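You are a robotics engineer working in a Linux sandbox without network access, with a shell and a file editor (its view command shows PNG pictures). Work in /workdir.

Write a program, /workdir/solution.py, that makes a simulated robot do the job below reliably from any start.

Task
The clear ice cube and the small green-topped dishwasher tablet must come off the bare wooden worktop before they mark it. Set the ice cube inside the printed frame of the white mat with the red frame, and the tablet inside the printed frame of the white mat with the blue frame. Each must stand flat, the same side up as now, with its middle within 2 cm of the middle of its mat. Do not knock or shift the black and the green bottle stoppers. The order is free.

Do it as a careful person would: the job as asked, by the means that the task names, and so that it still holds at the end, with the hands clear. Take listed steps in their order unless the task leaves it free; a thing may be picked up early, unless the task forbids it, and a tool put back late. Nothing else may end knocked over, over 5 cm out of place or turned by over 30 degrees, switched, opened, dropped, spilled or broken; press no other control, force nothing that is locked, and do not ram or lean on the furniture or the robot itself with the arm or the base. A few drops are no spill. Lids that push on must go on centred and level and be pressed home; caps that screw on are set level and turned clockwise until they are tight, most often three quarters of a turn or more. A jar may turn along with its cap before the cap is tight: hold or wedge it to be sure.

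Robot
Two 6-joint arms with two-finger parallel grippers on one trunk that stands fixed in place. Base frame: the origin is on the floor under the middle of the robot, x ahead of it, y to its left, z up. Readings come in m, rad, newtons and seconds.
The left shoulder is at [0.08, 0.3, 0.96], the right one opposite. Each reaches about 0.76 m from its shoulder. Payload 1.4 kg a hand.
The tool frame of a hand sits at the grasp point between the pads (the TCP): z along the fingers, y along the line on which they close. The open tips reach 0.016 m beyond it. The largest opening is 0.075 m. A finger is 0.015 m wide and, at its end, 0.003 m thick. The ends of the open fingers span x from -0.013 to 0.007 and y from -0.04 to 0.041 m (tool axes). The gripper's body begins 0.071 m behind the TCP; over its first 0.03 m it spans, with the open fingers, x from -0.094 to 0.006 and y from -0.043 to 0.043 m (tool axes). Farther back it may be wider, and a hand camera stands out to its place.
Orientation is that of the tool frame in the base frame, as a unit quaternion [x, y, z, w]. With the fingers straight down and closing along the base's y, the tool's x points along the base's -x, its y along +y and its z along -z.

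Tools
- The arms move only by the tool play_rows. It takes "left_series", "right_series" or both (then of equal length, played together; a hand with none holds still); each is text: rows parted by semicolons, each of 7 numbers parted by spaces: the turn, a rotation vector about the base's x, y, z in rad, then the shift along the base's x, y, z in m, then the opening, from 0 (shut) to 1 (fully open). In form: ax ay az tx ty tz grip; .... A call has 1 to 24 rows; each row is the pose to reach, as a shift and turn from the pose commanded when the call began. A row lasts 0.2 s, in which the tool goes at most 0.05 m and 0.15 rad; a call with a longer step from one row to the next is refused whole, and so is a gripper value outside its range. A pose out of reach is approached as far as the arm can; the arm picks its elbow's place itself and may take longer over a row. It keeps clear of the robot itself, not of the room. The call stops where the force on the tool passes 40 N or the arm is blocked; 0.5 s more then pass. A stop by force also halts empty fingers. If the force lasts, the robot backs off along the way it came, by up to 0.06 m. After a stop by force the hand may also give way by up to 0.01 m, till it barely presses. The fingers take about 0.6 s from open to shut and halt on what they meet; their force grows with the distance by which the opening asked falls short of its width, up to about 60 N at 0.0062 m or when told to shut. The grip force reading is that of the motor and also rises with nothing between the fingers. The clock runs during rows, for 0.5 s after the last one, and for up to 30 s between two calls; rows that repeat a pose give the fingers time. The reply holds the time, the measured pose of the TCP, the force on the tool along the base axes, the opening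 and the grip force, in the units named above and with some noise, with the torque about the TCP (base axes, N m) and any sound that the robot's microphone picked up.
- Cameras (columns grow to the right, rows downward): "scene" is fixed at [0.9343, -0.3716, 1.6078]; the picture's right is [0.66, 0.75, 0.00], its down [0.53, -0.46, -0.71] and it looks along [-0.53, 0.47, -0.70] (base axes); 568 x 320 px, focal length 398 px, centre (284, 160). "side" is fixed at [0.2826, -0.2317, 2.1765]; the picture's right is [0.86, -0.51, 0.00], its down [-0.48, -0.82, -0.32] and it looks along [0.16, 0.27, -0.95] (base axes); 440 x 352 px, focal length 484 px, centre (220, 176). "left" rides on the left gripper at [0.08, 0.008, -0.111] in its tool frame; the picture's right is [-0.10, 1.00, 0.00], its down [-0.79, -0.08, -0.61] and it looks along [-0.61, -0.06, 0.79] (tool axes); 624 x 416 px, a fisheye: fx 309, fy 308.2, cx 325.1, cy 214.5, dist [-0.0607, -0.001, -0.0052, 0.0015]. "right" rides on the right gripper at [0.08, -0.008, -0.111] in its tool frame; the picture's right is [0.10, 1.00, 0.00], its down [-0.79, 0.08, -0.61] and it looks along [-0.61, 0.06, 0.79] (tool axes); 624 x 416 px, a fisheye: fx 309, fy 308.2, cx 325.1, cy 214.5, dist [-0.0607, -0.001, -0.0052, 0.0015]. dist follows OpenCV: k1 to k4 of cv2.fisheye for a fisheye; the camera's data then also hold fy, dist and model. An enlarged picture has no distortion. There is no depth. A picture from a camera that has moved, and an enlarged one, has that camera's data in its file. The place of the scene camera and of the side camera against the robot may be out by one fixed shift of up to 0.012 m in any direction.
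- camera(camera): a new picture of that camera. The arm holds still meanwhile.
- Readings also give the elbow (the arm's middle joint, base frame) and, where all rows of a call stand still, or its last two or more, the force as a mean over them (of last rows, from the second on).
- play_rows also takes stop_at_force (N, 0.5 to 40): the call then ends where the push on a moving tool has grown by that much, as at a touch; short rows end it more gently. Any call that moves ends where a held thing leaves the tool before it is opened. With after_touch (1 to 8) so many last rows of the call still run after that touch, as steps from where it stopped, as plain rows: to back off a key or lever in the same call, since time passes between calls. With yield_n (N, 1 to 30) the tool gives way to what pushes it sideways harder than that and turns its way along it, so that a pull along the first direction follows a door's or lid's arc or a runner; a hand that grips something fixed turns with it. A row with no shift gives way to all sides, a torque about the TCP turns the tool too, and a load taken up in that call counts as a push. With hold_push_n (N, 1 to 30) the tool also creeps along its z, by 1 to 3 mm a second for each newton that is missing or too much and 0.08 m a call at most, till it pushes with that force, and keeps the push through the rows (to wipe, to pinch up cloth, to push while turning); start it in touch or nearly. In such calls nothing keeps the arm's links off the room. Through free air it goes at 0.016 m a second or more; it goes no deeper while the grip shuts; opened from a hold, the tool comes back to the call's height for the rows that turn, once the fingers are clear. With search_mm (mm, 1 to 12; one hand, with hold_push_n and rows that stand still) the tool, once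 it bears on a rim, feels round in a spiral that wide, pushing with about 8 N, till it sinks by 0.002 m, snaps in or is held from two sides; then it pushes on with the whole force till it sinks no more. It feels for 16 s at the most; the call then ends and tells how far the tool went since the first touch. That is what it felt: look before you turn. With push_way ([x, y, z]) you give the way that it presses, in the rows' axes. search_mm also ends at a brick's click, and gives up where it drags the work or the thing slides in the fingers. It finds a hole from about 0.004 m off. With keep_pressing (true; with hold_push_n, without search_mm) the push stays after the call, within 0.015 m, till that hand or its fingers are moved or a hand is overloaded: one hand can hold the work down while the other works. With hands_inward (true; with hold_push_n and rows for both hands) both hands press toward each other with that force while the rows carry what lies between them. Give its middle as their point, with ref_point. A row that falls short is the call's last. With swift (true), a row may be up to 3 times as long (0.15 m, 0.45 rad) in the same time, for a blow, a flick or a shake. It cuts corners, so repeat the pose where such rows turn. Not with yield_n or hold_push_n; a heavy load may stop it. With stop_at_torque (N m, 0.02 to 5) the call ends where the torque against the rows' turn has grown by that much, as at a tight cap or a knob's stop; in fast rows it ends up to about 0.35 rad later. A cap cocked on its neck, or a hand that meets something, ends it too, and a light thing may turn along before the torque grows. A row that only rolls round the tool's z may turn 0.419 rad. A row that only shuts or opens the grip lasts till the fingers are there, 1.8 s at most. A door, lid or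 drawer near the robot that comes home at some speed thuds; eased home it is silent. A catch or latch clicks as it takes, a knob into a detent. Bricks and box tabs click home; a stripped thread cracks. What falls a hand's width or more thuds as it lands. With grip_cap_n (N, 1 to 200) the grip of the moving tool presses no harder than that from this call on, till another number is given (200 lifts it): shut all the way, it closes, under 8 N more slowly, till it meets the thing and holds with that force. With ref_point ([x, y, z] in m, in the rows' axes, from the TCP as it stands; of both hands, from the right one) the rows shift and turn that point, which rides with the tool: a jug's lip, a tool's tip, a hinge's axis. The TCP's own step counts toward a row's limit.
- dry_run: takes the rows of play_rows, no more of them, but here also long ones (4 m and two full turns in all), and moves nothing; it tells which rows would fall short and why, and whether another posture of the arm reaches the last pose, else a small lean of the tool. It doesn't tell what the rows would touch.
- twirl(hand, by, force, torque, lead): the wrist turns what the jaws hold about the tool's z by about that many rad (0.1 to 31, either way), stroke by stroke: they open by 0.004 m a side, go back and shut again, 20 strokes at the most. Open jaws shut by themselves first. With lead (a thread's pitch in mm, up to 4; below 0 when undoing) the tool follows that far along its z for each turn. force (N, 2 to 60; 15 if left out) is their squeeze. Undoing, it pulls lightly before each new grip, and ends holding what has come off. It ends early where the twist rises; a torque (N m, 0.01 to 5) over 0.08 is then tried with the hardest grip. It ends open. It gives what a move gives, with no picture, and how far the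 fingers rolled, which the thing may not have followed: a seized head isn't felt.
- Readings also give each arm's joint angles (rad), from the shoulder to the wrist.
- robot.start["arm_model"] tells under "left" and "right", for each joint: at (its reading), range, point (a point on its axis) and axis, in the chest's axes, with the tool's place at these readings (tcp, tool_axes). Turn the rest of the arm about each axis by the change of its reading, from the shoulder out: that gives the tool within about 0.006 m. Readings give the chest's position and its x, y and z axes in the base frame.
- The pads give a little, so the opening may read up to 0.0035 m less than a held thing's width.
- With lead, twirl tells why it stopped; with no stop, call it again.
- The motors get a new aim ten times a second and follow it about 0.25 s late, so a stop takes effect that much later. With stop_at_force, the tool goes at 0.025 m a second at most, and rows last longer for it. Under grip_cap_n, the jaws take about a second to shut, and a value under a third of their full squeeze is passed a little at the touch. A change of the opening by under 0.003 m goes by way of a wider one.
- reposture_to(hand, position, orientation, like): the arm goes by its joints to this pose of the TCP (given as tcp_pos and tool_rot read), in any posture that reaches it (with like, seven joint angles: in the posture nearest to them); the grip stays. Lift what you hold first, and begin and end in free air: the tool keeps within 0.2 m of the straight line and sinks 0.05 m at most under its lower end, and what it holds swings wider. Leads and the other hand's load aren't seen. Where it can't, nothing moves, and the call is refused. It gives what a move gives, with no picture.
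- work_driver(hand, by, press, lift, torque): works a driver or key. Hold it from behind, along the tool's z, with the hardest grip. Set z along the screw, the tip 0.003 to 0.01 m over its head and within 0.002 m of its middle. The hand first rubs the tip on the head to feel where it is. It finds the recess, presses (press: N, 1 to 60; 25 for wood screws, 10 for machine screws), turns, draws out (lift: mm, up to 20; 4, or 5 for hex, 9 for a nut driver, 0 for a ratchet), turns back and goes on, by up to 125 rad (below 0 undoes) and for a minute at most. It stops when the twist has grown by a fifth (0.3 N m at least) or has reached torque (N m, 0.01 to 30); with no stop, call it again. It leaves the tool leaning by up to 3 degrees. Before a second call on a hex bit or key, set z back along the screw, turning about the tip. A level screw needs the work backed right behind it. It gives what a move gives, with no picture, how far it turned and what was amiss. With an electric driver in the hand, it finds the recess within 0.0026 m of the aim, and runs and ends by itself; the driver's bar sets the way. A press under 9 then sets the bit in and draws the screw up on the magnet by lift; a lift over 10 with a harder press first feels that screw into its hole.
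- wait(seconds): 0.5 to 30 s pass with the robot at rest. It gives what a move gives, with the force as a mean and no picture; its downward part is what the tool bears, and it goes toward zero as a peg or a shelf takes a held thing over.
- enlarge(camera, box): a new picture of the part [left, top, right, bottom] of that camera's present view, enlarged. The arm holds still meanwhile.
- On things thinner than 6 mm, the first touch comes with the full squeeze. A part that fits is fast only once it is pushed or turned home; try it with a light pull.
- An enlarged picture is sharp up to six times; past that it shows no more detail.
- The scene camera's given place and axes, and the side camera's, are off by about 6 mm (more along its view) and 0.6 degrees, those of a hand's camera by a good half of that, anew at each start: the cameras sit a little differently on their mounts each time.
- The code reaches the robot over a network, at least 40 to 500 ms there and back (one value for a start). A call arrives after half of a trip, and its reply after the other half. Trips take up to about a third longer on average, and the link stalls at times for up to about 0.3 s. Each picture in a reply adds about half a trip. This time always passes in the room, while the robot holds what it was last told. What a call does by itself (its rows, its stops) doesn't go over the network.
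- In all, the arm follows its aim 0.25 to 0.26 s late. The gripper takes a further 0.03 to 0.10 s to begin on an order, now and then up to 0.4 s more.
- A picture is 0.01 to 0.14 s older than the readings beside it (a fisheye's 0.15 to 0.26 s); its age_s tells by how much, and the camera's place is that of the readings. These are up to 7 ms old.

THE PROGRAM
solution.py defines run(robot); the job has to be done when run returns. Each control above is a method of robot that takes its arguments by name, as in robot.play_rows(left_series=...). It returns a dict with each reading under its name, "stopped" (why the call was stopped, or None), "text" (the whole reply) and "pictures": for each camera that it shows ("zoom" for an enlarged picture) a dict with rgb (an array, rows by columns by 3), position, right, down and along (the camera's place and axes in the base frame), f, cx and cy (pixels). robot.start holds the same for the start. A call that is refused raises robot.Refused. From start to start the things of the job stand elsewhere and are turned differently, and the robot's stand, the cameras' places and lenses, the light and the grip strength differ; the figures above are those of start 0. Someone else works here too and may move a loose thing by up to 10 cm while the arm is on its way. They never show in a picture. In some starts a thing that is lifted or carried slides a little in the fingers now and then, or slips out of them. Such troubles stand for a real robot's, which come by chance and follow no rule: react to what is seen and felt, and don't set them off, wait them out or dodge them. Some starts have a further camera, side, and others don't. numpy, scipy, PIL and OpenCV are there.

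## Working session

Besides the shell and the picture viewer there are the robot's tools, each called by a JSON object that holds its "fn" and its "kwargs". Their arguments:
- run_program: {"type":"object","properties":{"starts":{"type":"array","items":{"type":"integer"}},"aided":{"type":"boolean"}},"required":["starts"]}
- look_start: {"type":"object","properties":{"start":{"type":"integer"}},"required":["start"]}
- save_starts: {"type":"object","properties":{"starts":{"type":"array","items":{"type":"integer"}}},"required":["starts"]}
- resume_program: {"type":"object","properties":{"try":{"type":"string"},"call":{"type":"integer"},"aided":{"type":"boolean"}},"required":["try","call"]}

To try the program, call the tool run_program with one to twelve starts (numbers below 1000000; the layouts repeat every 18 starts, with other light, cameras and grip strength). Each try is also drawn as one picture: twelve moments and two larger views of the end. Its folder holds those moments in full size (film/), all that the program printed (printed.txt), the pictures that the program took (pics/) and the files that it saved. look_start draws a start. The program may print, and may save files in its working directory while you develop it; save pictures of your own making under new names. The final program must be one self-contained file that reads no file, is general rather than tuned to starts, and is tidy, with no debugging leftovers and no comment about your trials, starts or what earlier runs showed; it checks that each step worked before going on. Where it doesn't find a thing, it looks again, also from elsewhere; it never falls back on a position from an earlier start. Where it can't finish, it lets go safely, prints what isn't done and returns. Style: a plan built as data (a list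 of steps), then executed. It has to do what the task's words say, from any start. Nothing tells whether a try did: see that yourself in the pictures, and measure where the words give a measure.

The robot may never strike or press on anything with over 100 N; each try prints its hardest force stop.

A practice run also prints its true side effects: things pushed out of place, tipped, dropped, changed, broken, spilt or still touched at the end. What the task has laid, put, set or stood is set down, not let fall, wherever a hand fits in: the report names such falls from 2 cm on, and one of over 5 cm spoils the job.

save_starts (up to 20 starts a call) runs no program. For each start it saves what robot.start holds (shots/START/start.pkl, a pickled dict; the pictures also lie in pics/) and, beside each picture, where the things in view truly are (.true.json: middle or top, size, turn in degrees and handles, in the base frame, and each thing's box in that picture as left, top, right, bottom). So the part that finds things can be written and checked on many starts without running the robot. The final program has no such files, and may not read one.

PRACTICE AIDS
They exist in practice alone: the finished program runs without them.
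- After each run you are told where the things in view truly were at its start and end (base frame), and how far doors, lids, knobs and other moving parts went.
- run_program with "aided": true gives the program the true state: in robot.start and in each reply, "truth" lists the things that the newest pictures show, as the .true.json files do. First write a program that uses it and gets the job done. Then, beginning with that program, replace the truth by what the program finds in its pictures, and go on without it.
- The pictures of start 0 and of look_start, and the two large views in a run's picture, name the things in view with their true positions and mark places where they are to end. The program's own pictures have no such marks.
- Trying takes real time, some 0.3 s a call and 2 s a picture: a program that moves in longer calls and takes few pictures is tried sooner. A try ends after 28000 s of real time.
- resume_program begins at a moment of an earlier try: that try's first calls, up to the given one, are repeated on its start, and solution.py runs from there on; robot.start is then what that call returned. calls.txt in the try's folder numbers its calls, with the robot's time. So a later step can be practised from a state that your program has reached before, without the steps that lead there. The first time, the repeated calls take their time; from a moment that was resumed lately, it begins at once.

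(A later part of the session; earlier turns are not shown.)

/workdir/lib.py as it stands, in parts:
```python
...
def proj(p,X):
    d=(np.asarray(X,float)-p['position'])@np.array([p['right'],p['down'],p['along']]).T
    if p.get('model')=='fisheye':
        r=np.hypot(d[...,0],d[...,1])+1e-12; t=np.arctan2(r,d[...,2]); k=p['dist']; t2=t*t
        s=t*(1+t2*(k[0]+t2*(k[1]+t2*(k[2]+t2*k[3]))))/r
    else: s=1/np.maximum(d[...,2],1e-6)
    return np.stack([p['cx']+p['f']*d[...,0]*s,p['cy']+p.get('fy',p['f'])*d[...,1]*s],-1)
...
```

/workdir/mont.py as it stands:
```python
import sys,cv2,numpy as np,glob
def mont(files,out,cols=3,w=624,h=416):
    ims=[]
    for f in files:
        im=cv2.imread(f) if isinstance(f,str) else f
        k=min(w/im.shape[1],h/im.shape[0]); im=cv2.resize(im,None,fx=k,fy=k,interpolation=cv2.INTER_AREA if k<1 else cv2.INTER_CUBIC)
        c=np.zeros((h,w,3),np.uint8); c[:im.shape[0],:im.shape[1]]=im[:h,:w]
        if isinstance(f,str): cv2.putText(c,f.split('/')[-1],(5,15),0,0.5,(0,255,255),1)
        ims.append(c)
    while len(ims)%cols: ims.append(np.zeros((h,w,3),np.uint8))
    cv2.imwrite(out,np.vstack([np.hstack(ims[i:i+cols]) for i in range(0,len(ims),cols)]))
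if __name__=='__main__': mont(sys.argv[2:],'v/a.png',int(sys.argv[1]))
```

{"fn": "run_program", "kwargs": {"starts": [0,1,2,3,4,5,6,7,8], "aided": true}}

```text
start 0: the program ran to its end; ended at 44 s after 47 calls; force stops 0; side effects: none; picture: runs/006_start0/film.png
truly, at the start (base frame, m): ice cube middle [0.557, -0.002, 0.926], turned -4.0 degrees; beer mat middle [0.543, 0.287, 0.911], turned 108.0 degrees; dishwasher tablet middle [0.582, 0.11, 0.918], turned -177.0 degrees; beer mat middle [0.594, -0.117, 0.911], turned -91.0 degrees; bottle stopper middle [0.65, 0.099, 0.927], turned -69.0 degrees; bottle stopper middle [0.612, 0.014, 0.927], turned 109.0 degrees; top left service counter drawer middle [0.722, 0.089, 0.779], slid to -0.0 (shut 0.0, open 0.475)
truly, at the end (base frame, m): ice cube middle [0.557, -0.002, 0.926], turned -4.0 degrees; beer mat middle [0.599, 0.226, 0.911], turned 113.0 degrees; dishwasher tablet middle [0.582, 0.11, 0.918], turned -177.0 degrees; beer mat middle [0.594, -0.117, 0.911], turned -91.0 degrees; bottle stopper middle [0.65, 0.099, 0.927], turned -69.0 degrees; bottle stopper middle [0.612, 0.014, 0.927], turned 109.0 degrees; top left service counter drawer middle [0.722, 0.089, 0.779], slid to -0.0 (shut 0.0, open 0.475)
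truly, parts that move: top left service counter drawer slides from 0 (shut) to 475 (open) mm: -0 at the start, -0 to -0 on the way, -0 at the end; spray bottle trigger turns from 0 (shut) to 20 (open) degrees: -0 at the start, -0 to -0 on the way, -0 at the end; second left service counter drawer slides from 0 (shut) to 475 (open) mm: 0 at the start, 0 to 0 on the way, 0 at the end
beer mat 10.2 pos [0.4949 0.2911 1.0239] lean 30.4 head -1.4 roll -0.2 F [5.2, 0.2, 2.4] w 0.0751 0.0 q [0.017, 0.319, 0.0, 1.319, 0.972, 1.564, -0.003] None
beer mat 12.1 pos [0.5167 0.2872 0.9797] lean 31.2 head -1.6 roll 0.1 F [-1.5, 0.1, 1.1] w 0.0751 0.0 q [0.028, 0.379, 0.0, 1.422, 0.796, 1.571, -0.002] None
dishwasher tablet 16.1 pos [0.5347 0.127  1.0267] lean 31.1 head -19.6 roll -0.0 F [-3.7, 1.5, -2.1] w 0.0751 0.0 q [0.349, 0.66, 0.0, 0.801, 1.138, 1.573, 0.007] None
dishwasher tablet 18.1 pos [0.5583 0.1183 0.9741] lean 30.2 head -20.0 roll -0.1 F [-6.3, 2.5, -2.5] w 0.0751 0.1 q [0.349, 0.757, 0.0, 0.843, 1.016, 1.569, 0.0] None
ice cube 29.4 pos [ 0.5137 -0.0294  1.0287] lean 35.1 head 30.8 roll 0.4 F [-10.3, -7.0, -5.0] w 0.0751 0.0 q [0.536, 0.698, 0.0, 0.754, 1.075, 1.564, 0.003] None
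ice cube 31.8 pos [ 0.5367 -0.015   0.9758] lean 34.8 head 30.9 roll 0.1 F [0.9, 0.1, 0.7] w 0.0751 0.1 q [0.538, 0.791, 0.0, 0.812, 0.934, 1.569, -0.002] None
beer mat 35.8 pos [ 0.5481 -0.1313  1.0363] lean 32.1 head 18.9 roll -0.4 F [-5.9, -1.4, -3.5] w 0.0751 0.1 q [0.335, 0.74, 0.0, 0.628, 1.213, 1.58, 0.0] None
beer mat 37.8 pos [ 0.5681 -0.126   0.9666] lean 29.3 head 18.9 roll -0.2 F [0.2, 0.3, 1.6] w 0.0751 0.2 q [0.332, 0.813, 0.0, 0.773, 1.044, 1.574, -0.002] None

start 1: the program ran to its end; ended at 40 s after 41 calls; force stops 0; side effects: none; picture: runs/006_start1/film.png
truly, at the start (base frame, m): ice cube middle [0.455, -0.011, 0.926], turned -143.0 degrees; beer mat middle [0.398, 0.175, 0.911], turned 97.0 degrees; dishwasher tablet middle [0.369, -0.123, 0.918], turned -117.0 degrees; beer mat middle [0.587, -0.098, 0.911], turned -51.0 degrees; bottle stopper middle [0.617, -0.014, 0.927], turned -96.0 degrees; bottle stopper middle [0.691, -0.162, 0.927], turned 37.0 degrees; paper bag middle [0.57, 0.58, 1.025]
truly, at the end (base frame, m): ice cube middle [0.455, -0.011, 0.926], turned -143.0 degrees; beer mat middle [0.398, 0.175, 0.911], turned 97.0 degrees; dishwasher tablet middle [0.369, -0.123, 0.918], turned -117.0 degrees; beer mat middle [0.587, -0.098, 0.911], turned -51.0 degrees; bottle stopper middle [0.617, -0.014, 0.927], turned -96.0 degrees; bottle stopper middle [0.691, -0.162, 0.927], turned 37.0 degrees; paper bag middle [0.57, 0.58, 1.025]
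truly, parts that move: top left service counter drawer slides from 0 (shut) to 475 (open) mm: -0 at the start, -0 to -0 on the way, -0 at the end; spray bottle trigger turns from 0 (shut) to 20 (open) degrees: -0 at the start, -0 to -0 on the way, -0 at the end; second left service counter drawer slides from 0 (shut) to 475 (open) mm: 0 at the start, 0 to 0 on the way, 0 at the end
beer mat 7.3 pos [0.3509 0.1918 1.02  ] lean 29.6 head -19.8 roll -0.2 F [2.5, -0.6, 2.3] w 0.0748 0.1 q [0.356, -0.154, 0.0, 1.847, 0.932, 1.573, 0.01] None
beer mat 9.3 pos [0.3753 0.1831 0.9732] lean 30.9 head -20.2 roll -0.0 F [-0.1, 0.6, 2.4] w 0.0748 0.0 q [0.354, -0.079, 0.0, 1.974, 0.707, 1.571, 0.002] None
ice cube 19.4 pos [ 0.4123 -0.0419  1.0204] lean 29.8 head 36.2 roll 0.4 F [1.1, -0.6, 0.1] w 0.0751 0.0 q [0.63, 0.335, 0.0, 1.312, 0.976, 1.564, 0.003] None
ice cube 21.5 pos [ 0.4371 -0.0248  0.9759] lean 30.8 head 35.9 roll 0.1 F [0.1, -0.7, 1.0] w 0.0751 0.1 q [0.63, 0.426, 0.0, 1.368, 0.81, 1.571, 0.003] None
dishwasher tablet 25.5 pos [ 0.3267 -0.1453  1.0276] lean 30.8 head 30.1 roll -0.2 F [2.7, 2.6, 1.6] w 0.0751 0.1 q [0.529, -0.176, 0.0, 1.843, 0.937, 1.578, 0.002] None
dishwasher tablet 27.5 pos [ 0.3433 -0.1373  0.974 ] lean 30.2 head 29.8 roll -0.2 F [-0.4, 0.6, 2.1] w 0.0751 0.1 q [0.524, -0.105, 0.0, 1.99, 0.73, 1.576, 0.0] None
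beer mat 31.8 pos [ 0.5388 -0.1138  1.026 ] lean 30.7 head 21.3 roll 0.1 F [-8.7, -3.1, -5.5] w 0.0751 0.0 q [0.37, 0.733, 0.0, 0.675, 1.197, 1.566, 0.0] None
beer mat 33.7 pos [ 0.5641 -0.1089  0.9756] lean 30.4 head 20.8 roll 0.1 F [-2.3, -1.5, 0.3] w 0.0751 0.0 q [0.361, 0.812, 0.0, 0.745, 1.056, 1.569, 0.0] None

start 2: the program ran to its end; ended at 37 s after 43 calls; force stops 0; side effects: none; picture: runs/006_start2/film.png
truly, at the start (base frame, m): ice cube middle [0.524, 0.23, 0.926], turned -179.0 degrees; beer mat middle [0.562, 0.34, 0.911], turned -1.0 degrees; dishwasher tablet middle [0.603, 0.029, 0.918], turned -83.0 degrees; beer mat middle [0.658, -0.166, 0.911], turned -41.0 degrees; bottle stopper middle [0.725, 0.308, 0.927], turned 42.0 degrees; bottle stopper middle [0.636, 0.088, 0.927], turned 107.0 degrees; top left service counter drawer middle [0.722, 0.139, 0.779], slid to -0.0 (shut 0.0, open 0.475); second left service counter drawer middle [0.722, 0.139, 0.635], slid to 0.0 (shut 0.0, open 0.475)
truly, at the end (base frame, m): ice cube middle [0.594, 0.222, 0.926], turned -161.0 degrees; beer mat middle [0.562, 0.34, 0.911], turned -1.0 degrees; dishwasher tablet middle [0.603, 0.029, 0.918], turned -83.0 degrees; beer mat middle [0.658, -0.166, 0.911], turned -41.0 degrees; bottle stopper middle [0.725, 0.308, 0.927], turned 42.0 degrees; bottle stopper middle [0.636, 0.088, 0.927], turned 107.0 degrees; top left service counter drawer middle [0.722, 0.139, 0.779], slid to -0.0 (shut 0.0, open 0.475); second left service counter drawer middle [0.722, 0.139, 0.635], slid to 0.0 (shut 0.0, open 0.475)
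truly, parts that move: top left service counter drawer slides from 0 (shut) to 475 (open) mm: -0 at the start, -0 to -0 on the way, -0 at the end; second left service counter drawer slides from 0 (shut) to 475 (open) mm: 0 at the start, 0 to 0 on the way, 0 at the end; spray bottle trigger turns from 0 (shut) to 20 (open) degrees: -0 at the start, -0 to -0 on the way, -0 at the end
ice cube 5.9 pos [0.4757 0.2378 1.0231] lean 30.0 head -8.7 roll -0.2 F [4.8, -1.8, 1.4] w 0.075 0.1 q [0.147, 0.264, 0.0, 1.395, 0.96, 1.566, -0.003] None
ice cube 7.6 pos [0.4977 0.2342 0.9789] lean 31.1 head -8.7 roll -0.2 F [0.2, -0.6, 1.6] w 0.075 0.0 q [0.148, 0.325, 0.0, 1.497, 0.778, 1.566, -0.002] None
beer mat 11.0 pos [0.5115 0.3356 1.0284] lean 30.8 head 4.9 roll 0.1 F [-5.1, -0.9, -2.4] w 0.075 0.1 q [-0.077, 0.393, 0.0, 1.204, 1.005, 1.578, 0.009] None
beer mat 12.8 pos [0.5366 0.3376 0.9739] lean 30.4 head 4.8 roll 0.0 F [0.3, 0.2, 0.4] w 0.075 0.2 q [-0.079, 0.483, 0.0, 1.29, 0.84, 1.574, 0.003] None
dishwasher tablet 17.1 pos [0.5557 0.0532 1.0327] lean 40.9 head -26.6 roll -0.2 F [-1.2, 0.9, 0.5] w 0.075 0.1 q [0.461, 0.703, 0.0, 0.778, 0.946, 1.567, -0.002] None
dishwasher tablet 18.9 pos [0.5819 0.0393 0.9722] lean 40.1 head -26.7 roll 0.0 F [0.9, -0.7, 2.6] w 0.075 0.0 q [0.463, 0.826, 0.0, 0.805, 0.812, 1.571, -0.003] None
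beer mat 29.2 pos [ 0.6082 -0.1791  1.0301] lean 41.1 head 12.2 roll 0.2 F [-6.7, -2.2, -3.2] w 0.0747 0.0 q [0.216, 0.749, 0.0, 0.71, 0.965, 1.569, 0.003] None
beer mat 31.0 pos [ 0.6341 -0.1721  0.9735] lean 40.4 head 12.6 roll 0.0 F [-2.4, -1.6, 0.4] w 0.0747 0.1 q [0.218, 0.853, 0.0, 0.752, 0.831, 1.571, 0.0] None

start 3: the program ran to its end; ended at 41 s after 40 calls; force stops 0; side effects: none; picture: runs/006_start3/film.png
truly, at the start (base frame, m): ice cube middle [0.619, 0.181, 0.926], turned 76.0 degrees; beer mat middle [0.836, 0.244, 0.911], turned 73.0 degrees; dishwasher tablet middle [0.621, 0.127, 0.918], turned 14.0 degrees; beer mat middle [0.647, -0.082, 0.911], turned -94.0 degrees; bottle stopper middle [0.802, 0.027, 0.927], turned 28.0 degrees; bottle stopper middle [0.955, -0.073, 0.927], turned -96.0 degrees
truly, at the end (base frame, m): ice cube middle [0.619, 0.181, 0.926], turned 76.0 degrees; beer mat middle [0.836, 0.244, 0.911], turned 73.0 degrees; dishwasher tablet middle [0.675, 0.106, 0.918], turned 16.0 degrees; beer mat middle [0.647, -0.082, 0.911], turned -94.0 degrees; bottle stopper middle [0.802, 0.027, 0.927], turned 28.0 degrees; bottle stopper middle [0.955, -0.073, 0.927], turned -96.0 degrees
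truly, parts that move: top left service counter drawer slides from 0 (shut) to 475 (open) mm: -0 at the start, -0 to -0 on the way, -0 at the end; second left service counter drawer slides from 0 (shut) to 475 (open) mm: 0 at the start, 0 to 0 on the way, 0 at the end; spray bottle trigger turns from 0 (shut) to 20 (open) degrees: -0 at the start, -0 to -0 on the way, -0 at the end
ice cube 7.9 pos [0.5678 0.196  1.0267] lean 33.0 head -11.4 roll -0.4 F [-7.2, 2.0, -2.1] w 0.0752 0.1 q [0.199, 0.691, 0.0, 0.759, 1.115, 1.567, 0.003] None
ice cube 10.2 pos [0.593  0.1853 0.9708] lean 31.6 head -12.3 roll -0.1 F [-5.9, 1.9, -1.4] w 0.0752 0.2 q [0.211, 0.805, 0.0, 0.785, 0.998, 1.569, -0.002] None
beer mat 14.3 pos [0.6915 0.2536 1.034 ] lean 53.6 head -4.3 roll 0.4 F [-6.9, -0.7, -2.5] w 0.0752 0.0 q [0.075, 0.934, 0.0, 0.489, 0.784, 1.574, -0.003] None
beer mat 15.9 pos [0.7131 0.2526 0.994 ] lean 53.0 head -4.2 roll 0.0 F [-4.0, -0.4, -0.4] w 0.0752 0.1 q [0.072, 1.105, 0.0, 0.321, 0.792, 1.571, 0.0] None
dishwasher tablet 19.8 pos [0.5755 0.1461 1.0203] lean 36.1 head -17.2 roll 0.0 F [6.7, -1.5, 2.5] w 0.0752 0.1 q [0.29, 0.716, 0.0, 0.768, 1.028, 1.566, -0.009] None
dishwasher tablet 21.6 pos [0.5968 0.1356 0.9829] lean 36.9 head -17.1 roll 0.0 F [-1.7, 0.9, 0.9] w 0.0752 0.1 q [0.297, 0.78, 0.0, 0.815, 0.902, 1.569, -0.002] None
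beer mat 32.7 pos [ 0.5966 -0.105   1.0281] lean 44.6 head 20.2 roll 0.4 F [-4.2, -2.4, -1.9] w 0.075 0.1 q [0.346, 0.703, 0.0, 0.833, 0.827, 1.56, 0.0] None
beer mat 34.7 pos [ 0.6231 -0.089   0.9729] lean 44.1 head 20.4 roll 0.1 F [-6.1, -2.6, -1.4] w 0.075 0.0 q [0.36, 0.841, 0.0, 0.812, 0.721, 1.573, 0.003] None

start 4: the program ran to its end; ended at 35 s after 42 calls; force stops 0; side effects: none; picture: runs/006_start4/film.png
truly, at the start (base frame, m): ice cube middle [0.605, 0.153, 0.926], turned 45.0 degrees; beer mat middle [0.534, 0.31, 0.911], turned 79.0 degrees; dishwasher tablet middle [0.535, 0.034, 0.918], turned 121.0 degrees; beer mat middle [0.653, -0.085, 0.911], turned 74.0 degrees; bottle stopper middle [0.789, 0.22, 0.927], turned 88.0 degrees; bottle stopper middle [0.68, 0.07, 0.927], turned 152.0 degrees; top left service counter drawer middle [0.722, 0.139, 0.779], slid to -0.0 (shut 0.0, open 0.475); second left service counter drawer middle [0.722, 0.139, 0.635], slid to 0.0 (shut 0.0, open 0.475)
truly, at the end (base frame, m): ice cube middle [0.605, 0.153, 0.926], turned 45.0 degrees; beer mat middle [0.534, 0.31, 0.911], turned 79.0 degrees; dishwasher tablet middle [0.535, 0.034, 0.918], turned 121.0 degrees; beer mat middle [0.653, -0.085, 0.911], turned 74.0 degrees; bottle stopper middle [0.789, 0.22, 0.927], turned 88.0 degrees; bottle stopper middle [0.68, 0.07, 0.927], turned 152.0 degrees; top left service counter drawer middle [0.722, 0.139, 0.779], slid to -0.0 (shut 0.0, open 0.475); second left service counter drawer middle [0.722, 0.139, 0.635], slid to 0.0 (shut 0.0, open 0.475)
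truly, parts that move: top left service counter drawer slides from 0 (shut) to 475 (open) mm: -0 at the start, -0 to -0 on the way, -0 at the end; second left service counter drawer slides from 0 (shut) to 475 (open) mm: 0 at the start, 0 to 0 on the way, 0 at the end; spray bottle trigger turns from 0 (shut) to 20 (open) degrees: -0 at the start, -0 to -0 on the way, -0 at the end
ice cube 5.2 pos [0.5557 0.1656 1.0309] lean 31.2 head -14.9 roll -0.4 F [-1.1, 1.5, 0.4] w 0.075 0.1 q [0.264, 0.731, 0.0, 0.658, 1.206, 1.566, 0.005] None
ice cube 6.9 pos [0.5786 0.1605 0.9695] lean 29.5 head -15.2 roll -0.0 F [-3.8, 1.6, -0.6] w 0.075 0.0 q [0.262, 0.813, 0.0, 0.761, 1.052, 1.567, -0.003] None
beer mat 10.3 pos [0.4845 0.3071 1.0252] lean 30.3 head 1.3 roll 0.5 F [4.5, 0.0, 3.8] w 0.075 0.1 q [-0.014, 0.278, 0.0, 1.37, 0.965, 1.583, 0.003] None
beer mat 12.0 pos [0.5076 0.3087 0.9781] lean 31.1 head 1.1 roll 0.1 F [-0.4, -0.9, 1.6] w 0.075 0.0 q [-0.019, 0.344, 0.0, 1.475, 0.78, 1.571, -0.002] None
dishwasher tablet 15.9 pos [0.4889 0.0614 1.0298] lean 31.2 head -28.7 roll -0.2 F [-6.3, 4.3, -4.6] w 0.075 0.0 q [0.506, 0.576, 0.0, 0.927, 1.094, 1.571, 0.007] None
dishwasher tablet 17.6 pos [0.5144 0.0462 0.973 ] lean 30.1 head -29.4 roll -0.1 F [-1.7, 1.1, 0.2] w 0.075 0.0 q [0.508, 0.695, 0.0, 0.956, 0.967, 1.566, -0.003] None
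beer mat 27.9 pos [ 0.6053 -0.1051  1.0273] lean 44.9 head 19.5 roll 0.3 F [-5.7, -2.8, -2.3] w 0.0751 0.0 q [0.342, 0.752, 0.0, 0.752, 0.853, 1.567, 0.003] None
beer mat 29.5 pos [ 0.6297 -0.0929  0.973 ] lean 44.1 head 19.9 roll 0.1 F [-3.2, -1.2, -0.3] w 0.0751 0.1 q [0.347, 0.873, 0.0, 0.752, 0.744, 1.569, 0.0] None

start 5: the program ran to its end; ended at 48 s after 43 calls; force stops 0; side effects: none; picture: runs/006_start5/film.png
truly, at the start (base frame, m): ice cube middle [0.46, 0.039, 0.926], turned 96.0 degrees; beer mat middle [0.542, 0.26, 0.911], turned 100.0 degrees; dishwasher tablet middle [0.568, -0.054, 0.918], turned -157.0 degrees; beer mat middle [0.681, -0.156, 0.911], turned -28.0 degrees; bottle stopper middle [0.728, 0.235, 0.927], turned 103.0 degrees; bottle stopper middle [0.625, 0.072, 0.927], turned 78.0 degrees; top left service counter drawer middle [0.622, 0.139, 0.779], slid to -0.0 (shut 0.0, open 0.475); second left service counter drawer middle [0.622, 0.139, 0.635], slid to 0.0 (shut 0.0, open 0.475)
truly, at the end (base frame, m): ice cube middle [0.418, 0.112, 0.926], turned 96.0 degrees; beer mat middle [0.542, 0.26, 0.911], turned 100.0 degrees; dishwasher tablet middle [0.568, -0.054, 0.918], turned -157.0 degrees; beer mat middle [0.681, -0.156, 0.911], turned -28.0 degrees; bottle stopper middle [0.728, 0.235, 0.927], turned 103.0 degrees; bottle stopper middle [0.625, 0.072, 0.927], turned 78.0 degrees; top left service counter drawer middle [0.622, 0.139, 0.779], slid to -0.0 (shut 0.0, open 0.475); second left service counter drawer middle [0.622, 0.139, 0.635], slid to 0.0 (shut 0.0, open 0.475)
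truly, parts that move: top left service counter drawer slides from 0 (shut) to 475 (open) mm: -0 at the start, -0 to -0 on the way, -0 at the end; second left service counter drawer slides from 0 (shut) to 475 (open) mm: 0 at the start, 0 to 0 on the way, 0 at the end; spray bottle trigger turns from 0 (shut) to 20 (open) degrees: -0 at the start, -0 to -0 on the way, -0 at the end; counter light switch turns from -25 (shut) to 25 (open) degrees: 25 at the start, 25 to 25 on the way, 25 at the end; tap spout turns from 0 (shut) to 60 (open) degrees: 0 at the start, 0 to 0 on the way, 0 at the end
ice cube 10.6 pos [0.4153 0.071  1.0262] lean 30.3 head -32.7 roll -0.4 F [-2.6, 2.9, -1.0] w 0.0748 0.1 q [0.571, 0.272, 0.0, 1.374, 0.969, 1.564, 0.002] None
ice cube 13.3 pos [0.4415 0.0489 0.9744] lean 30.5 head -33.3 roll -0.1 F [-1.1, 1.5, 1.2] w 0.0748 0.0 q [0.581, 0.389, 0.0, 1.424, 0.796, 1.571, 0.002] None
beer mat 18.2 pos [0.4884 0.2637 1.0267] lean 30.8 head -5.0 roll 0.4 F [-4.3, -0.2, -1.5] w 0.0748 0.0 q [0.086, 0.293, 0.0, 1.346, 0.965, 1.576, -0.003] None
beer mat 20.4 pos [0.5184 0.2613 0.9744] lean 30.2 head -4.9 roll 0.1 F [-0.7, -1.4, 1.7] w 0.0748 0.1 q [0.084, 0.41, 0.0, 1.395, 0.812, 1.571, -0.002] None
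dishwasher tablet 31.8 pos [ 0.5189 -0.0765  1.0263] lean 30.9 head 25.6 roll 0.2 F [-6.3, -4.0, -3.7] w 0.075 0.0 q [0.452, 0.705, 0.0, 0.724, 1.175, 1.571, 0.007] None
dishwasher tablet 34.0 pos [ 0.5465 -0.0638  0.9714] lean 30.1 head 26.2 roll -0.1 F [-5.1, -1.2, -1.0] w 0.075 0.0 q [0.452, 0.827, 0.0, 0.731, 1.058, 1.571, -0.003] None
beer mat 37.9 pos [ 0.6298 -0.1699  1.0331] lean 47.2 head 13.0 roll -0.2 F [-6.6, -1.4, -2.0] w 0.075 0.1 q [0.225, 0.731, 0.0, 0.789, 0.798, 1.573, -0.003] None
beer mat 40.1 pos [ 0.6576 -0.1624  0.9735] lean 46.5 head 13.1 roll -0.1 F [-4.4, -1.8, -0.7] w 0.075 0.0 q [0.227, 0.86, 0.0, 0.796, 0.675, 1.573, -0.002] None

start 6: the program ran to its end; ended at 47 s after 46 calls; force stops 0; side effects: none; picture: runs/006_start6/film.png
truly, at the start (base frame, m): ice cube middle [0.667, 0.059, 0.926], turned 126.0 degrees; beer mat middle [0.636, 0.191, 0.911], turned -89.0 degrees; dishwasher tablet middle [0.6, -0.049, 0.918], turned 121.0 degrees; beer mat middle [0.693, -0.254, 0.911], turned -100.0 degrees; bottle stopper middle [0.787, 0.127, 0.927], turned -94.0 degrees; bottle stopper middle [0.81, -0.272, 0.927], turned 38.0 degrees
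truly, at the end (base frame, m): ice cube middle [0.667, 0.059, 0.926], turned 126.0 degrees; beer mat middle [0.636, 0.191, 0.911], turned -89.0 degrees; dishwasher tablet middle [0.6, -0.049, 0.918], turned 121.0 degrees; beer mat middle [0.693, -0.254, 0.911], turned -100.0 degrees; bottle stopper middle [0.787, 0.127, 0.927], turned -94.0 degrees; bottle stopper middle [0.81, -0.272, 0.927], turned 38.0 degrees
truly, parts that move: top left service counter drawer slides from 0 (shut) to 475 (open) mm: -0 at the start, -0 to -0 on the way, -0 at the end; spray bottle trigger turns from 0 (shut) to 20 (open) degrees: -0 at the start, -0 to -0 on the way, -0 at the end; second left service counter drawer slides from 0 (shut) to 475 (open) mm: 0 at the start, 0 to 0 on the way, 0 at the end
ice cube 12.1 pos [0.6194 0.0812 1.029 ] lean 50.8 head -21.2 roll -0.4 F [-7.3, 2.5, -2.5] w 0.075 0.0 q [0.372, 0.735, 0.0, 0.84, 0.681, 1.567, 0.005] None
ice cube 14.6 pos [0.6421 0.0664 0.9674] lean 49.5 head -21.8 roll -0.1 F [-6.3, 3.5, -1.9] w 0.075 0.0 q [0.38, 0.876, 0.0, 0.824, 0.578, 1.571, 0.002] None
beer mat 18.9 pos [0.5869 0.1994 1.024 ] lean 36.4 head -11.3 roll 0.2 F [0.9, -0.4, -0.4] w 0.075 0.0 q [0.188, 0.702, 0.0, 0.78, 1.025, 1.571, -0.009] None
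beer mat 20.9 pos [0.609  0.1958 0.9822] lean 37.1 head -10.8 roll 0.2 F [0.4, -0.5, 2.1] w 0.075 0.1 q [0.188, 0.759, 0.0, 0.857, 0.878, 1.574, -0.003] None
dishwasher tablet 32.1 pos [ 0.5571 -0.0703  1.0246] lean 39.0 head 25.0 roll 0.4 F [3.1, 1.5, 2.5] w 0.0748 0.0 q [0.429, 0.702, 0.0, 0.796, 0.962, 1.56, -0.002] None
dishwasher tablet 34.0 pos [ 0.5768 -0.0613  0.9781] lean 38.9 head 24.9 roll 0.0 F [-0.7, -1.0, 1.6] w 0.0748 0.1 q [0.433, 0.771, 0.0, 0.867, 0.824, 1.569, -0.002] None
beer mat 38.3 pos [ 0.6398 -0.2553  1.0373] lean 47.4 head 4.7 roll -0.4 F [-4.2, 0.1, 0.0] w 0.0748 0.0 q [0.079, 0.714, 0.0, 0.803, 0.796, 1.576, -0.007] None
beer mat 40.4 pos [ 0.6695 -0.254   0.971 ] lean 45.9 head 4.2 roll -0.1 F [-2.6, 0.0, 0.0] w 0.0748 0.0 q [0.077, 0.859, 0.0, 0.803, 0.681, 1.576, 0.002] None

start 7: the program ran to its end; ended at 57 s after 44 calls; force stops 0; side effects: none; picture: runs/006_start7/film.png
truly, at the start (base frame, m): ice cube middle [0.544, 0.144, 0.926], turned 136.0 degrees; beer mat middle [0.575, 0.26, 0.911], turned -103.0 degrees; dishwasher tablet middle [0.575, -0.051, 0.918], turned -119.0 degrees; beer mat middle [0.605, -0.204, 0.911], turned -2.0 degrees; bottle stopper middle [0.677, 0.263, 0.927], turned -63.0 degrees; bottle stopper middle [0.674, -0.036, 0.927], turned -77.0 degrees; top left service counter drawer middle [0.722, 0.039, 0.779], slid to -0.0 (shut 0.0, open 0.475)
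truly, at the end (base frame, m): ice cube middle [0.524, 0.049, 0.926], turned 136.0 degrees; beer mat middle [0.575, 0.26, 0.911], turned -103.0 degrees; dishwasher tablet middle [0.575, -0.051, 0.918], turned -119.0 degrees; beer mat middle [0.605, -0.204, 0.911], turned -2.0 degrees; bottle stopper middle [0.677, 0.263, 0.927], turned -63.0 degrees; bottle stopper middle [0.674, -0.036, 0.927], turned -77.0 degrees; top left service counter drawer middle [0.722, 0.039, 0.779], slid to -0.0 (shut 0.0, open 0.475)
truly, parts that move: top left service counter drawer slides from 0 (shut) to 475 (open) mm: -0 at the start, -0 to -0 on the way, -0 at the end; spray bottle trigger turns from 0 (shut) to 20 (open) degrees: -0 at the start, -0 to -0 on the way, -0 at the end; second left service counter drawer slides from 0 (shut) to 475 (open) mm: 0 at the start, 0 to 0 on the way, 0 at the end
ice cube 15.7 pos [0.4935 0.1621 1.0275] lean 30.6 head -17.6 roll -0.2 F [-3.9, 2.0, -2.4] w 0.0754 0.1 q [0.305, 0.405, 0.0, 1.192, 1.011, 1.566, 0.002] None
ice cube 19.2 pos [0.5201 0.1481 0.9757] lean 31.2 head -18.2 roll -0.2 F [0.5, 0.3, 2.2] w 0.0754 0.0 q [0.318, 0.496, 0.0, 1.269, 0.833, 1.567, 0.002] None
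beer mat 24.4 pos [0.5277 0.2629 1.031 ] lean 31.4 head -4.7 roll 0.6 F [-9.6, 0.9, -5.4] w 0.0754 0.0 q [0.082, 0.459, 0.0, 1.101, 1.031, 1.58, -0.005] None
beer mat 27.1 pos [0.5469 0.2623 0.9702] lean 29.9 head -4.3 roll 0.2 F [-2.9, -0.8, 0.6] w 0.0754 0.0 q [0.079, 0.536, 0.0, 1.22, 0.864, 1.576, 0.002] None
dishwasher tablet 39.4 pos [ 0.5288 -0.0726  1.0305] lean 32.9 head 25.5 roll 0.7 F [-1.7, -0.2, -1.2] w 0.075 0.0 q [0.449, 0.724, 0.0, 0.686, 1.155, 1.562, 0.009] None
dishwasher tablet 42.1 pos [ 0.5521 -0.0625  0.9684] lean 31.7 head 26.1 roll -0.3 F [-4.4, -1.5, -1.2] w 0.075 0.1 q [0.452, 0.806, 0.0, 0.791, 0.99, 1.574, -0.005] None
beer mat 46.9 pos [ 0.5541 -0.2125  1.0262] lean 30.5 head 9.9 roll -0.3 F [-1.9, 0.1, -1.3] w 0.075 0.0 q [0.176, 0.653, 0.0, 0.81, 1.145, 1.578, 0.002] None
beer mat 49.6 pos [ 0.5778 -0.2095  0.9782] lean 31.0 head 9.8 roll 0.0 F [0.0, -0.3, 1.8] w 0.075 0.1 q [0.173, 0.709, 0.0, 0.918, 0.976, 1.573, 0.002] None

start 8: the program ran to its end; ended at 46 s after 39 calls; force stops 0; side effects: none; picture: runs/006_start8/film.png
truly, at the start (base frame, m): ice cube middle [0.547, -0.378, 0.926], turned 79.0 degrees; beer mat middle [0.57, -0.219, 0.911], turned 164.0 degrees; dishwasher tablet middle [0.457, -0.282, 0.918], turned -98.0 degrees; beer mat middle [0.47, -0.468, 0.911], turned -19.0 degrees; bottle stopper middle [0.674, -0.429, 0.927], turned -179.0 degrees; bottle stopper middle [0.425, -0.606, 0.927], turned 125.0 degrees
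truly, at the end (base frame, m): ice cube middle [0.547, -0.378, 0.926], turned 79.0 degrees; beer mat middle [0.57, -0.219, 0.911], turned 164.0 degrees; dishwasher tablet middle [0.457, -0.282, 0.918], turned -98.0 degrees; beer mat middle [0.47, -0.468, 0.911], turned -19.0 degrees; bottle stopper middle [0.674, -0.429, 0.927], turned -179.0 degrees; bottle stopper middle [0.425, -0.606, 0.927], turned 125.0 degrees
truly, parts that move: top left service counter drawer slides from 0 (shut) to 475 (open) mm: -0 at the start, -0 to -0 on the way, -0 at the end; spray bottle trigger turns from 0 (shut) to 20 (open) degrees: -0 at the start, -0 to -0 on the way, -0 at the end; second left service counter drawer slides from 0 (shut) to 475 (open) mm: 0 at the start, 0 to 0 on the way, 0 at the end
ice cube 13.8 pos [ 0.4946 -0.3715  1.0233] lean 29.6 head -8.8 roll 0.2 F [-2.7, -0.5, -1.2] w 0.0749 0.0 q [-0.166, 0.356, 0.0, 1.271, 0.998, 1.564, -0.009] None
ice cube 17.0 pos [ 0.5257 -0.374   0.9735] lean 31.0 head -9.2 roll -0.2 F [-0.9, -0.5, 0.3] w 0.0749 0.2 q [-0.157, 0.443, 0.0, 1.353, 0.806, 1.576, 0.002] None
beer mat 22.1 pos [ 0.5194 -0.2266  1.0283] lean 31.0 head 8.6 roll 0.1 F [-6.6, -1.7, -2.8] w 0.0749 0.2 q [0.159, 0.447, 0.0, 1.127, 1.028, 1.574, 0.009] None
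beer mat 24.6 pos [ 0.5455 -0.2228  0.9747] lean 30.3 head 9.0 roll -0.2 F [-1.8, -0.6, 0.8] w 0.0749 0.1 q [0.159, 0.545, 0.0, 1.194, 0.874, 1.574, 0.0] None
dishwasher tablet 29.1 pos [ 0.4084 -0.2847  1.0279] lean 30.7 head 2.6 roll 0.2 F [2.9, 0.6, 2.7] w 0.0749 0.1 q [0.042, -0.024, 0.0, 1.703, 0.925, 1.566, 0.0] None
dishwasher tablet 31.6 pos [ 0.4286 -0.2833  0.9738] lean 30.7 head 2.5 roll 0.1 F [0.0, 0.6, 1.4] w 0.0749 0.0 q [0.044, 0.049, 0.0, 1.845, 0.714, 1.567, 0.0] None
beer mat 36.3 pos [ 0.4234 -0.4488  1.0263] lean 31.0 head -22.0 roll -0.4 F [-3.5, 1.8, -1.8] w 0.0749 0.1 q [-0.386, 0.14, 0.0, 1.538, 0.923, 1.574, -0.005] None
beer mat 38.8 pos [ 0.4472 -0.4581  0.9745] lean 30.1 head -22.4 roll 0.1 F [-0.6, 0.9, 1.9] w 0.0749 0.1 q [-0.387, 0.243, 0.0, 1.614, 0.757, 1.571, 0.002] None
```

```bash
cd /workdir; cat > data.py <<'E'
from lib import *
import glob
def load(d): return pickle.load(open(d+'/log.pkl','rb'))
def thing(r,name): 
    return [t for t in r['truth'] if t['name']==name]
E
python3 - <<'E'
from data import *
from mont import mont
ims=[]
for i in range(9):
    L=load(f'runs/006_start{i}')
    print(i,[(e[1]) for e in L if e[0]=='tile'])
    for e in L:
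        if e[0]=='zoom':
            p=e[2]['pictures']['zoom']; u=proj(p,thing(L[0][1],'ice cube')[0]['centre']).astype(int)
            h,w=p['rgb'].shape[:2]; a=np.clip(u[0]-130,0,w-260); b=np.clip(u[1]-130,0,h-260)
            ims.append(p['rgb'][b:b+260,a:a+260,::-1])
    for e in L:
        if e[0]=='handzoom': ims.append(e[2]['pictures']['zoom']['rgb'][:,:,::-1])
mont(ims,'v/a.png',8,240,240)
E
```

```text
0 ['scene', 'scene', 'scene', 'scene', 'scene', 'scene', 'scene', 'scene', 'side', 'side', 'side', 'side', 'side', 'side', 'side', 'side', 'side']
1 ['scene', 'scene', 'scene', 'scene', 'side', 'side', 'side', 'side', 'side', 'side', 'side']
2 ['scene', 'scene', 'scene', 'scene', 'side', 'side', 'side', 'side', 'side', 'side', 'side', 'side', 'side']
3 ['scene', 'scene', 'scene', 'scene', 'side', 'side', 'side', 'side', 'side', 'side']
4 ['scene', 'scene', 'scene', 'scene', 'scene', 'scene', 'side', 'side', 'side', 'side', 'side', 'side']
5 ['scene', 'scene', 'scene', 'scene', 'side', 'side', 'side', 'side', 'side', 'side', 'side', 'side', 'side']
6 ['scene', 'scene', 'scene', 'scene', 'side', 'side', 'side', 'side', 'side', 'side', 'side', 'side', 'side', 'side', 'side', 'side']
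7 ['scene', 'scene', 'scene', 'scene', 'scene', 'scene', 'side', 'side', 'side', 'side', 'side', 'side', 'side', 'side']
8 ['scene', 'scene', 'scene', 'scene', 'side', 'side', 'side', 'side', 'side', 'side', 'side', 'side']
```

View /workdir/v/a.png

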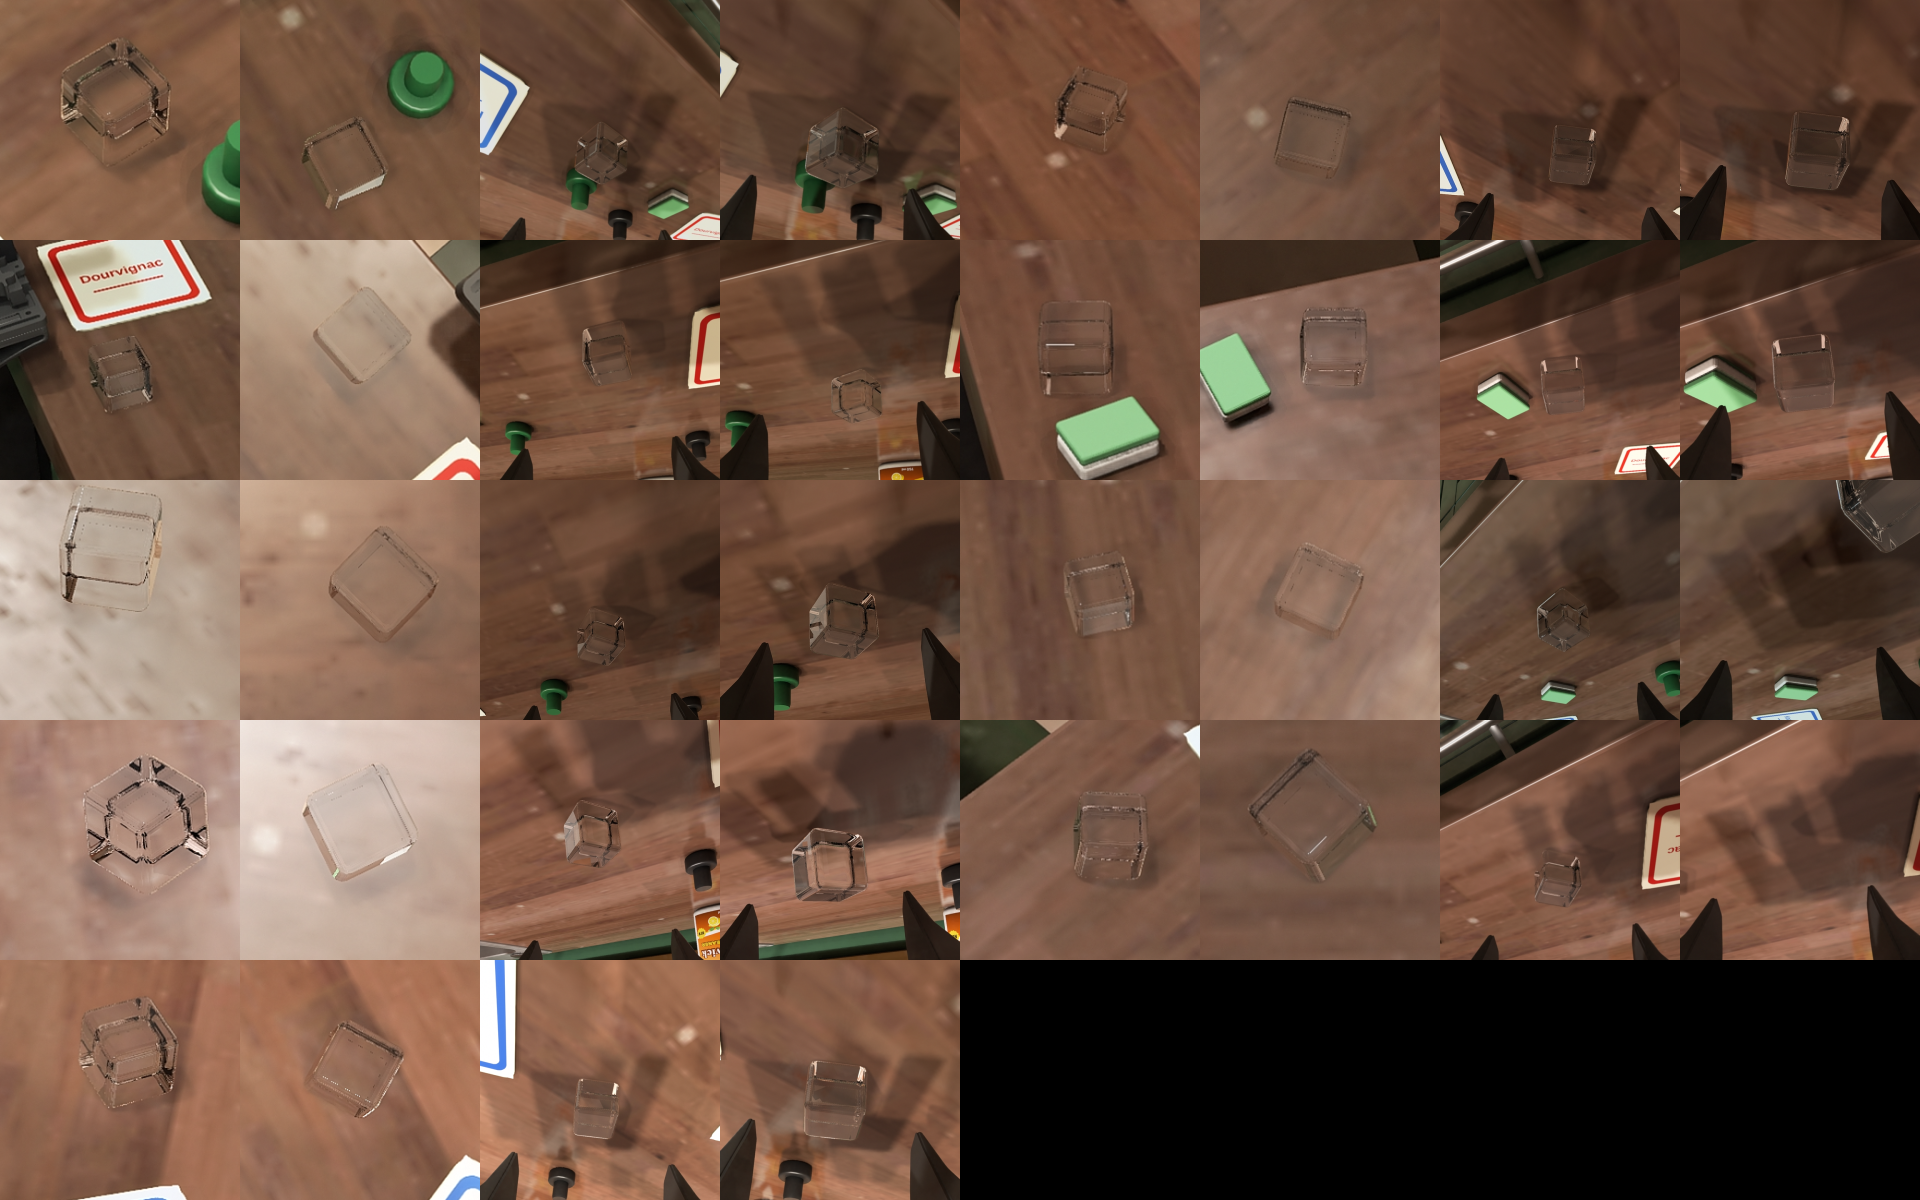

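```bash
cd /workdir; cat >> data.py <<'E'
def ortho(p,x0,x1,y0,y1,res,z=0.91):
    g=np.stack(np.meshgrid(np.arange(x0,x1,res),np.arange(y0,y1,res),indexing='ij'),-1); g=np.concatenate([g,np.full(g.shape[:2]+(1,),z)],-1)
    u=(proj(p,g)-0.5).astype(np.float32); h,w=p['rgb'].shape[:2]
    return cv2.remap(p['rgb'],u[...,0],u[...,1],cv2.INTER_LINEAR),(u[...,0]>1)&(u[...,0]<w-2)&(u[...,1]>1)&(u[...,1]<h-2)
def mosaic(ps,*a,**k):
    out=None
    for p in ps:
        im,ok=ortho(p,*a,**k)
        if out is None: out=np.zeros_like(im)
        out[ok]=im[ok]
    return out
E
python3 - <<'E'
from data import *
from mont import mont
ims=[]
for i in (0,4,6):
    L=load(f'runs/006_start{i}')
    for cam in('scene','side'):
        ims.append(mosaic([e[2]['pictures']['zoom'] for e in L if e[0]=='tile' and e[1]==cam],0.42,0.9,-0.35,0.45,0.001)[:,:,::-1])
mont(ims,'v/a.png',2,800,480)
E
```

```text
(no output)
```

View /workdir/v/a.png

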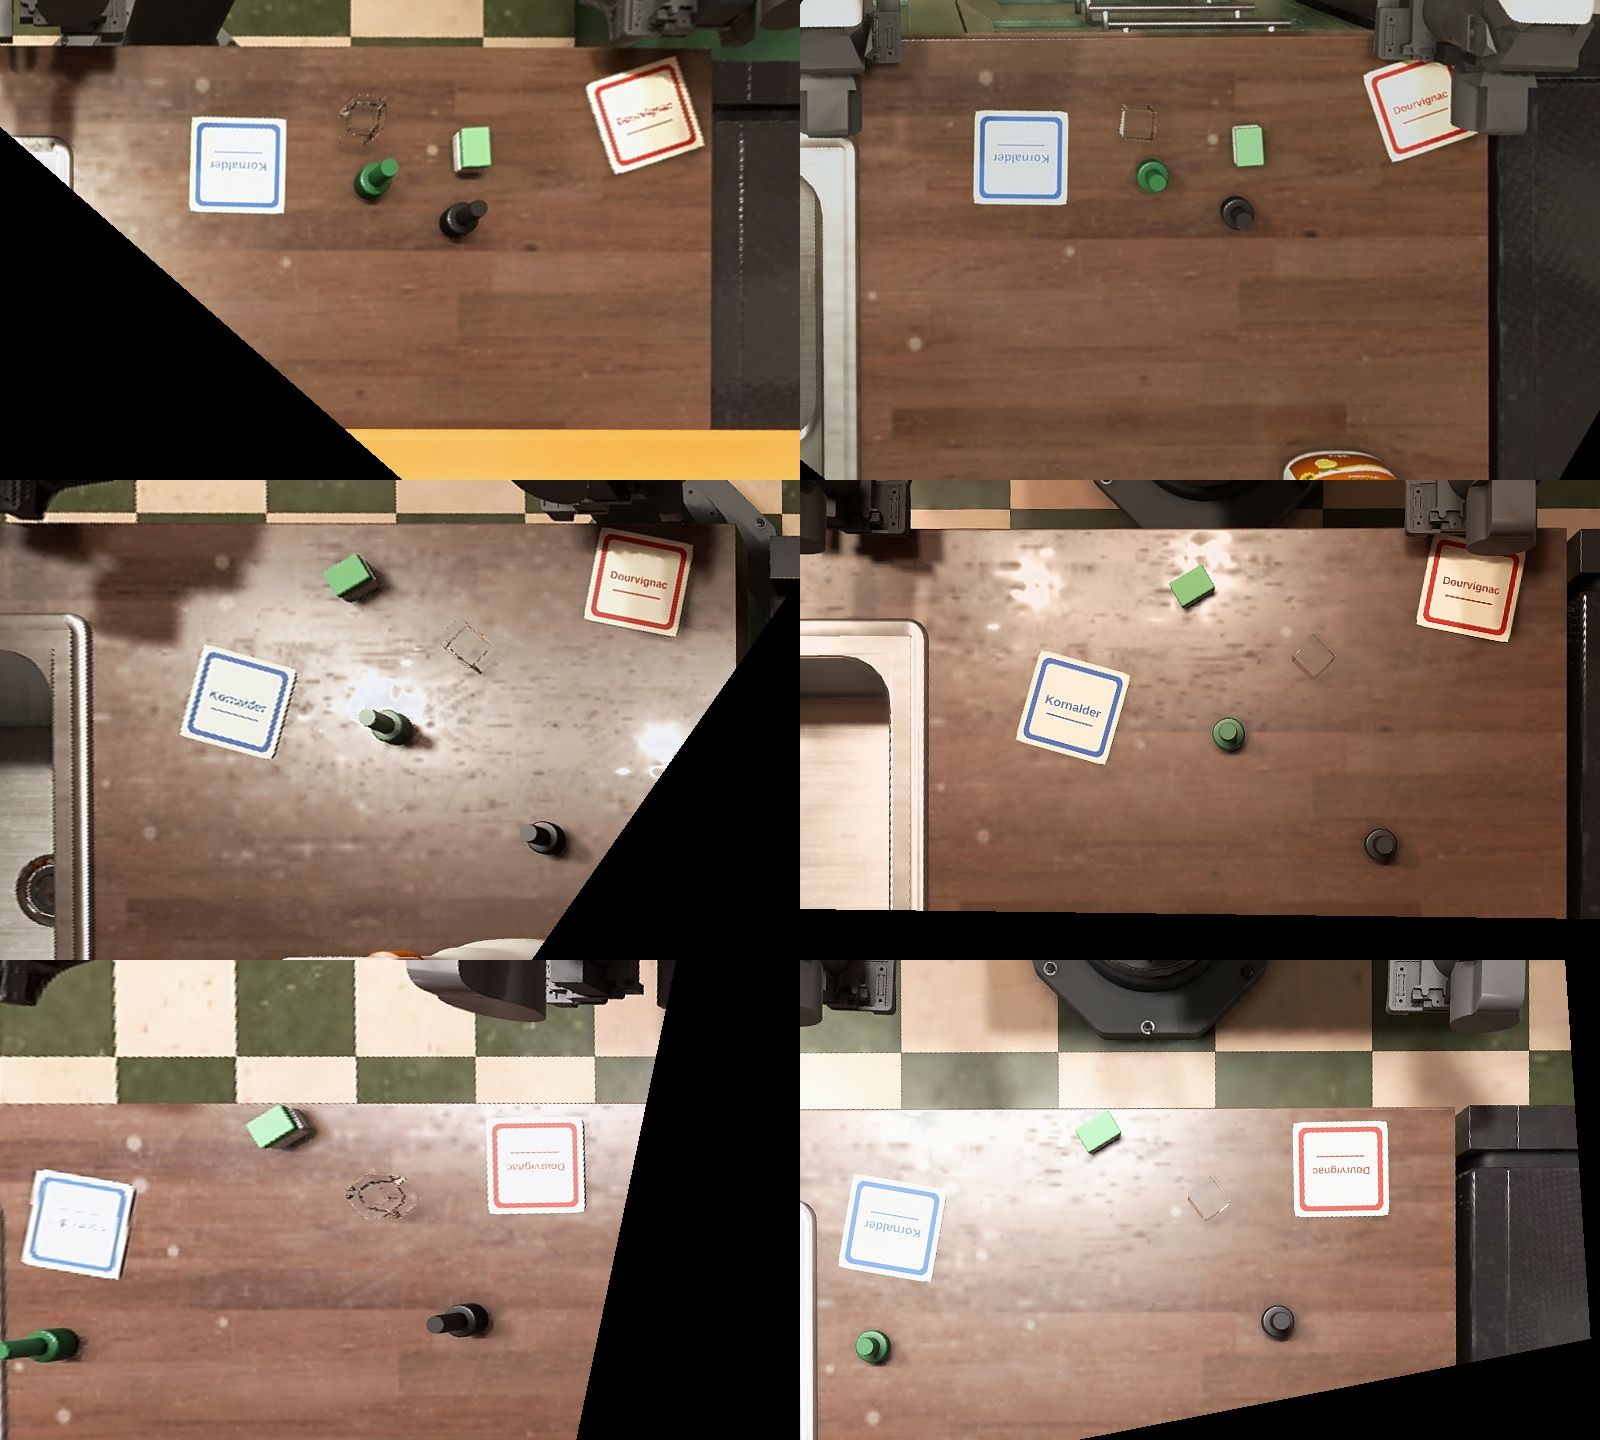

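```bash
cd /workdir; cat >> data.py <<'E'
def square(c,yaw,a,b,z,n=8):
    t=np.linspace(-1,1,n,endpoint=False); o=np.ones(n)
    P=np.concatenate([np.c_[t*a,-b*o],np.c_[a*o,t*b],np.c_[-t*a,b*o],np.c_[-a*o,-t*b]])
    cs,sn=np.cos(yaw),np.sin(yaw)
    return np.c_[P@np.array([[cs,sn],[-sn,cs]])+c[:2],np.full(len(P),z)]
def overlay(p,truth,k=1):
    im=cv2.resize(p['rgb'][:,:,::-1],None,fx=k,fy=k,interpolation=cv2.INTER_CUBIC).copy()
    for t in truth:
        if 'size' not in t or t['name'] not in('ice cube','beer mat','dishwasher tablet','bottle stopper'): continue
        for z in t['foot_top_z']:
            u=proj(p,square(np.array(t['centre']),np.radians(t['yaw']),t['size'][0]/2,t['size'][1]/2,z))
            cv2.polylines(im,[np.clip(u*k*16-8,-1e6,1e6).astype(np.int32)],True,(255,255,0),1,cv2.LINE_AA,4)
    return im
E
python3 - <<'E'
from data import *
from mont import mont
ims=[]
for i in (1,4,6):
    L=load(f'runs/006_start{i}')
    P=[e for e in L if e[0]=='pic']
    for e in (P[0],P[3],P[6]): ims.append(overlay(e[2]['pictures'][e[1]],e[2]['truth']))
mont(ims,'v/a.png',3)
E
```

```text
(no output)
```

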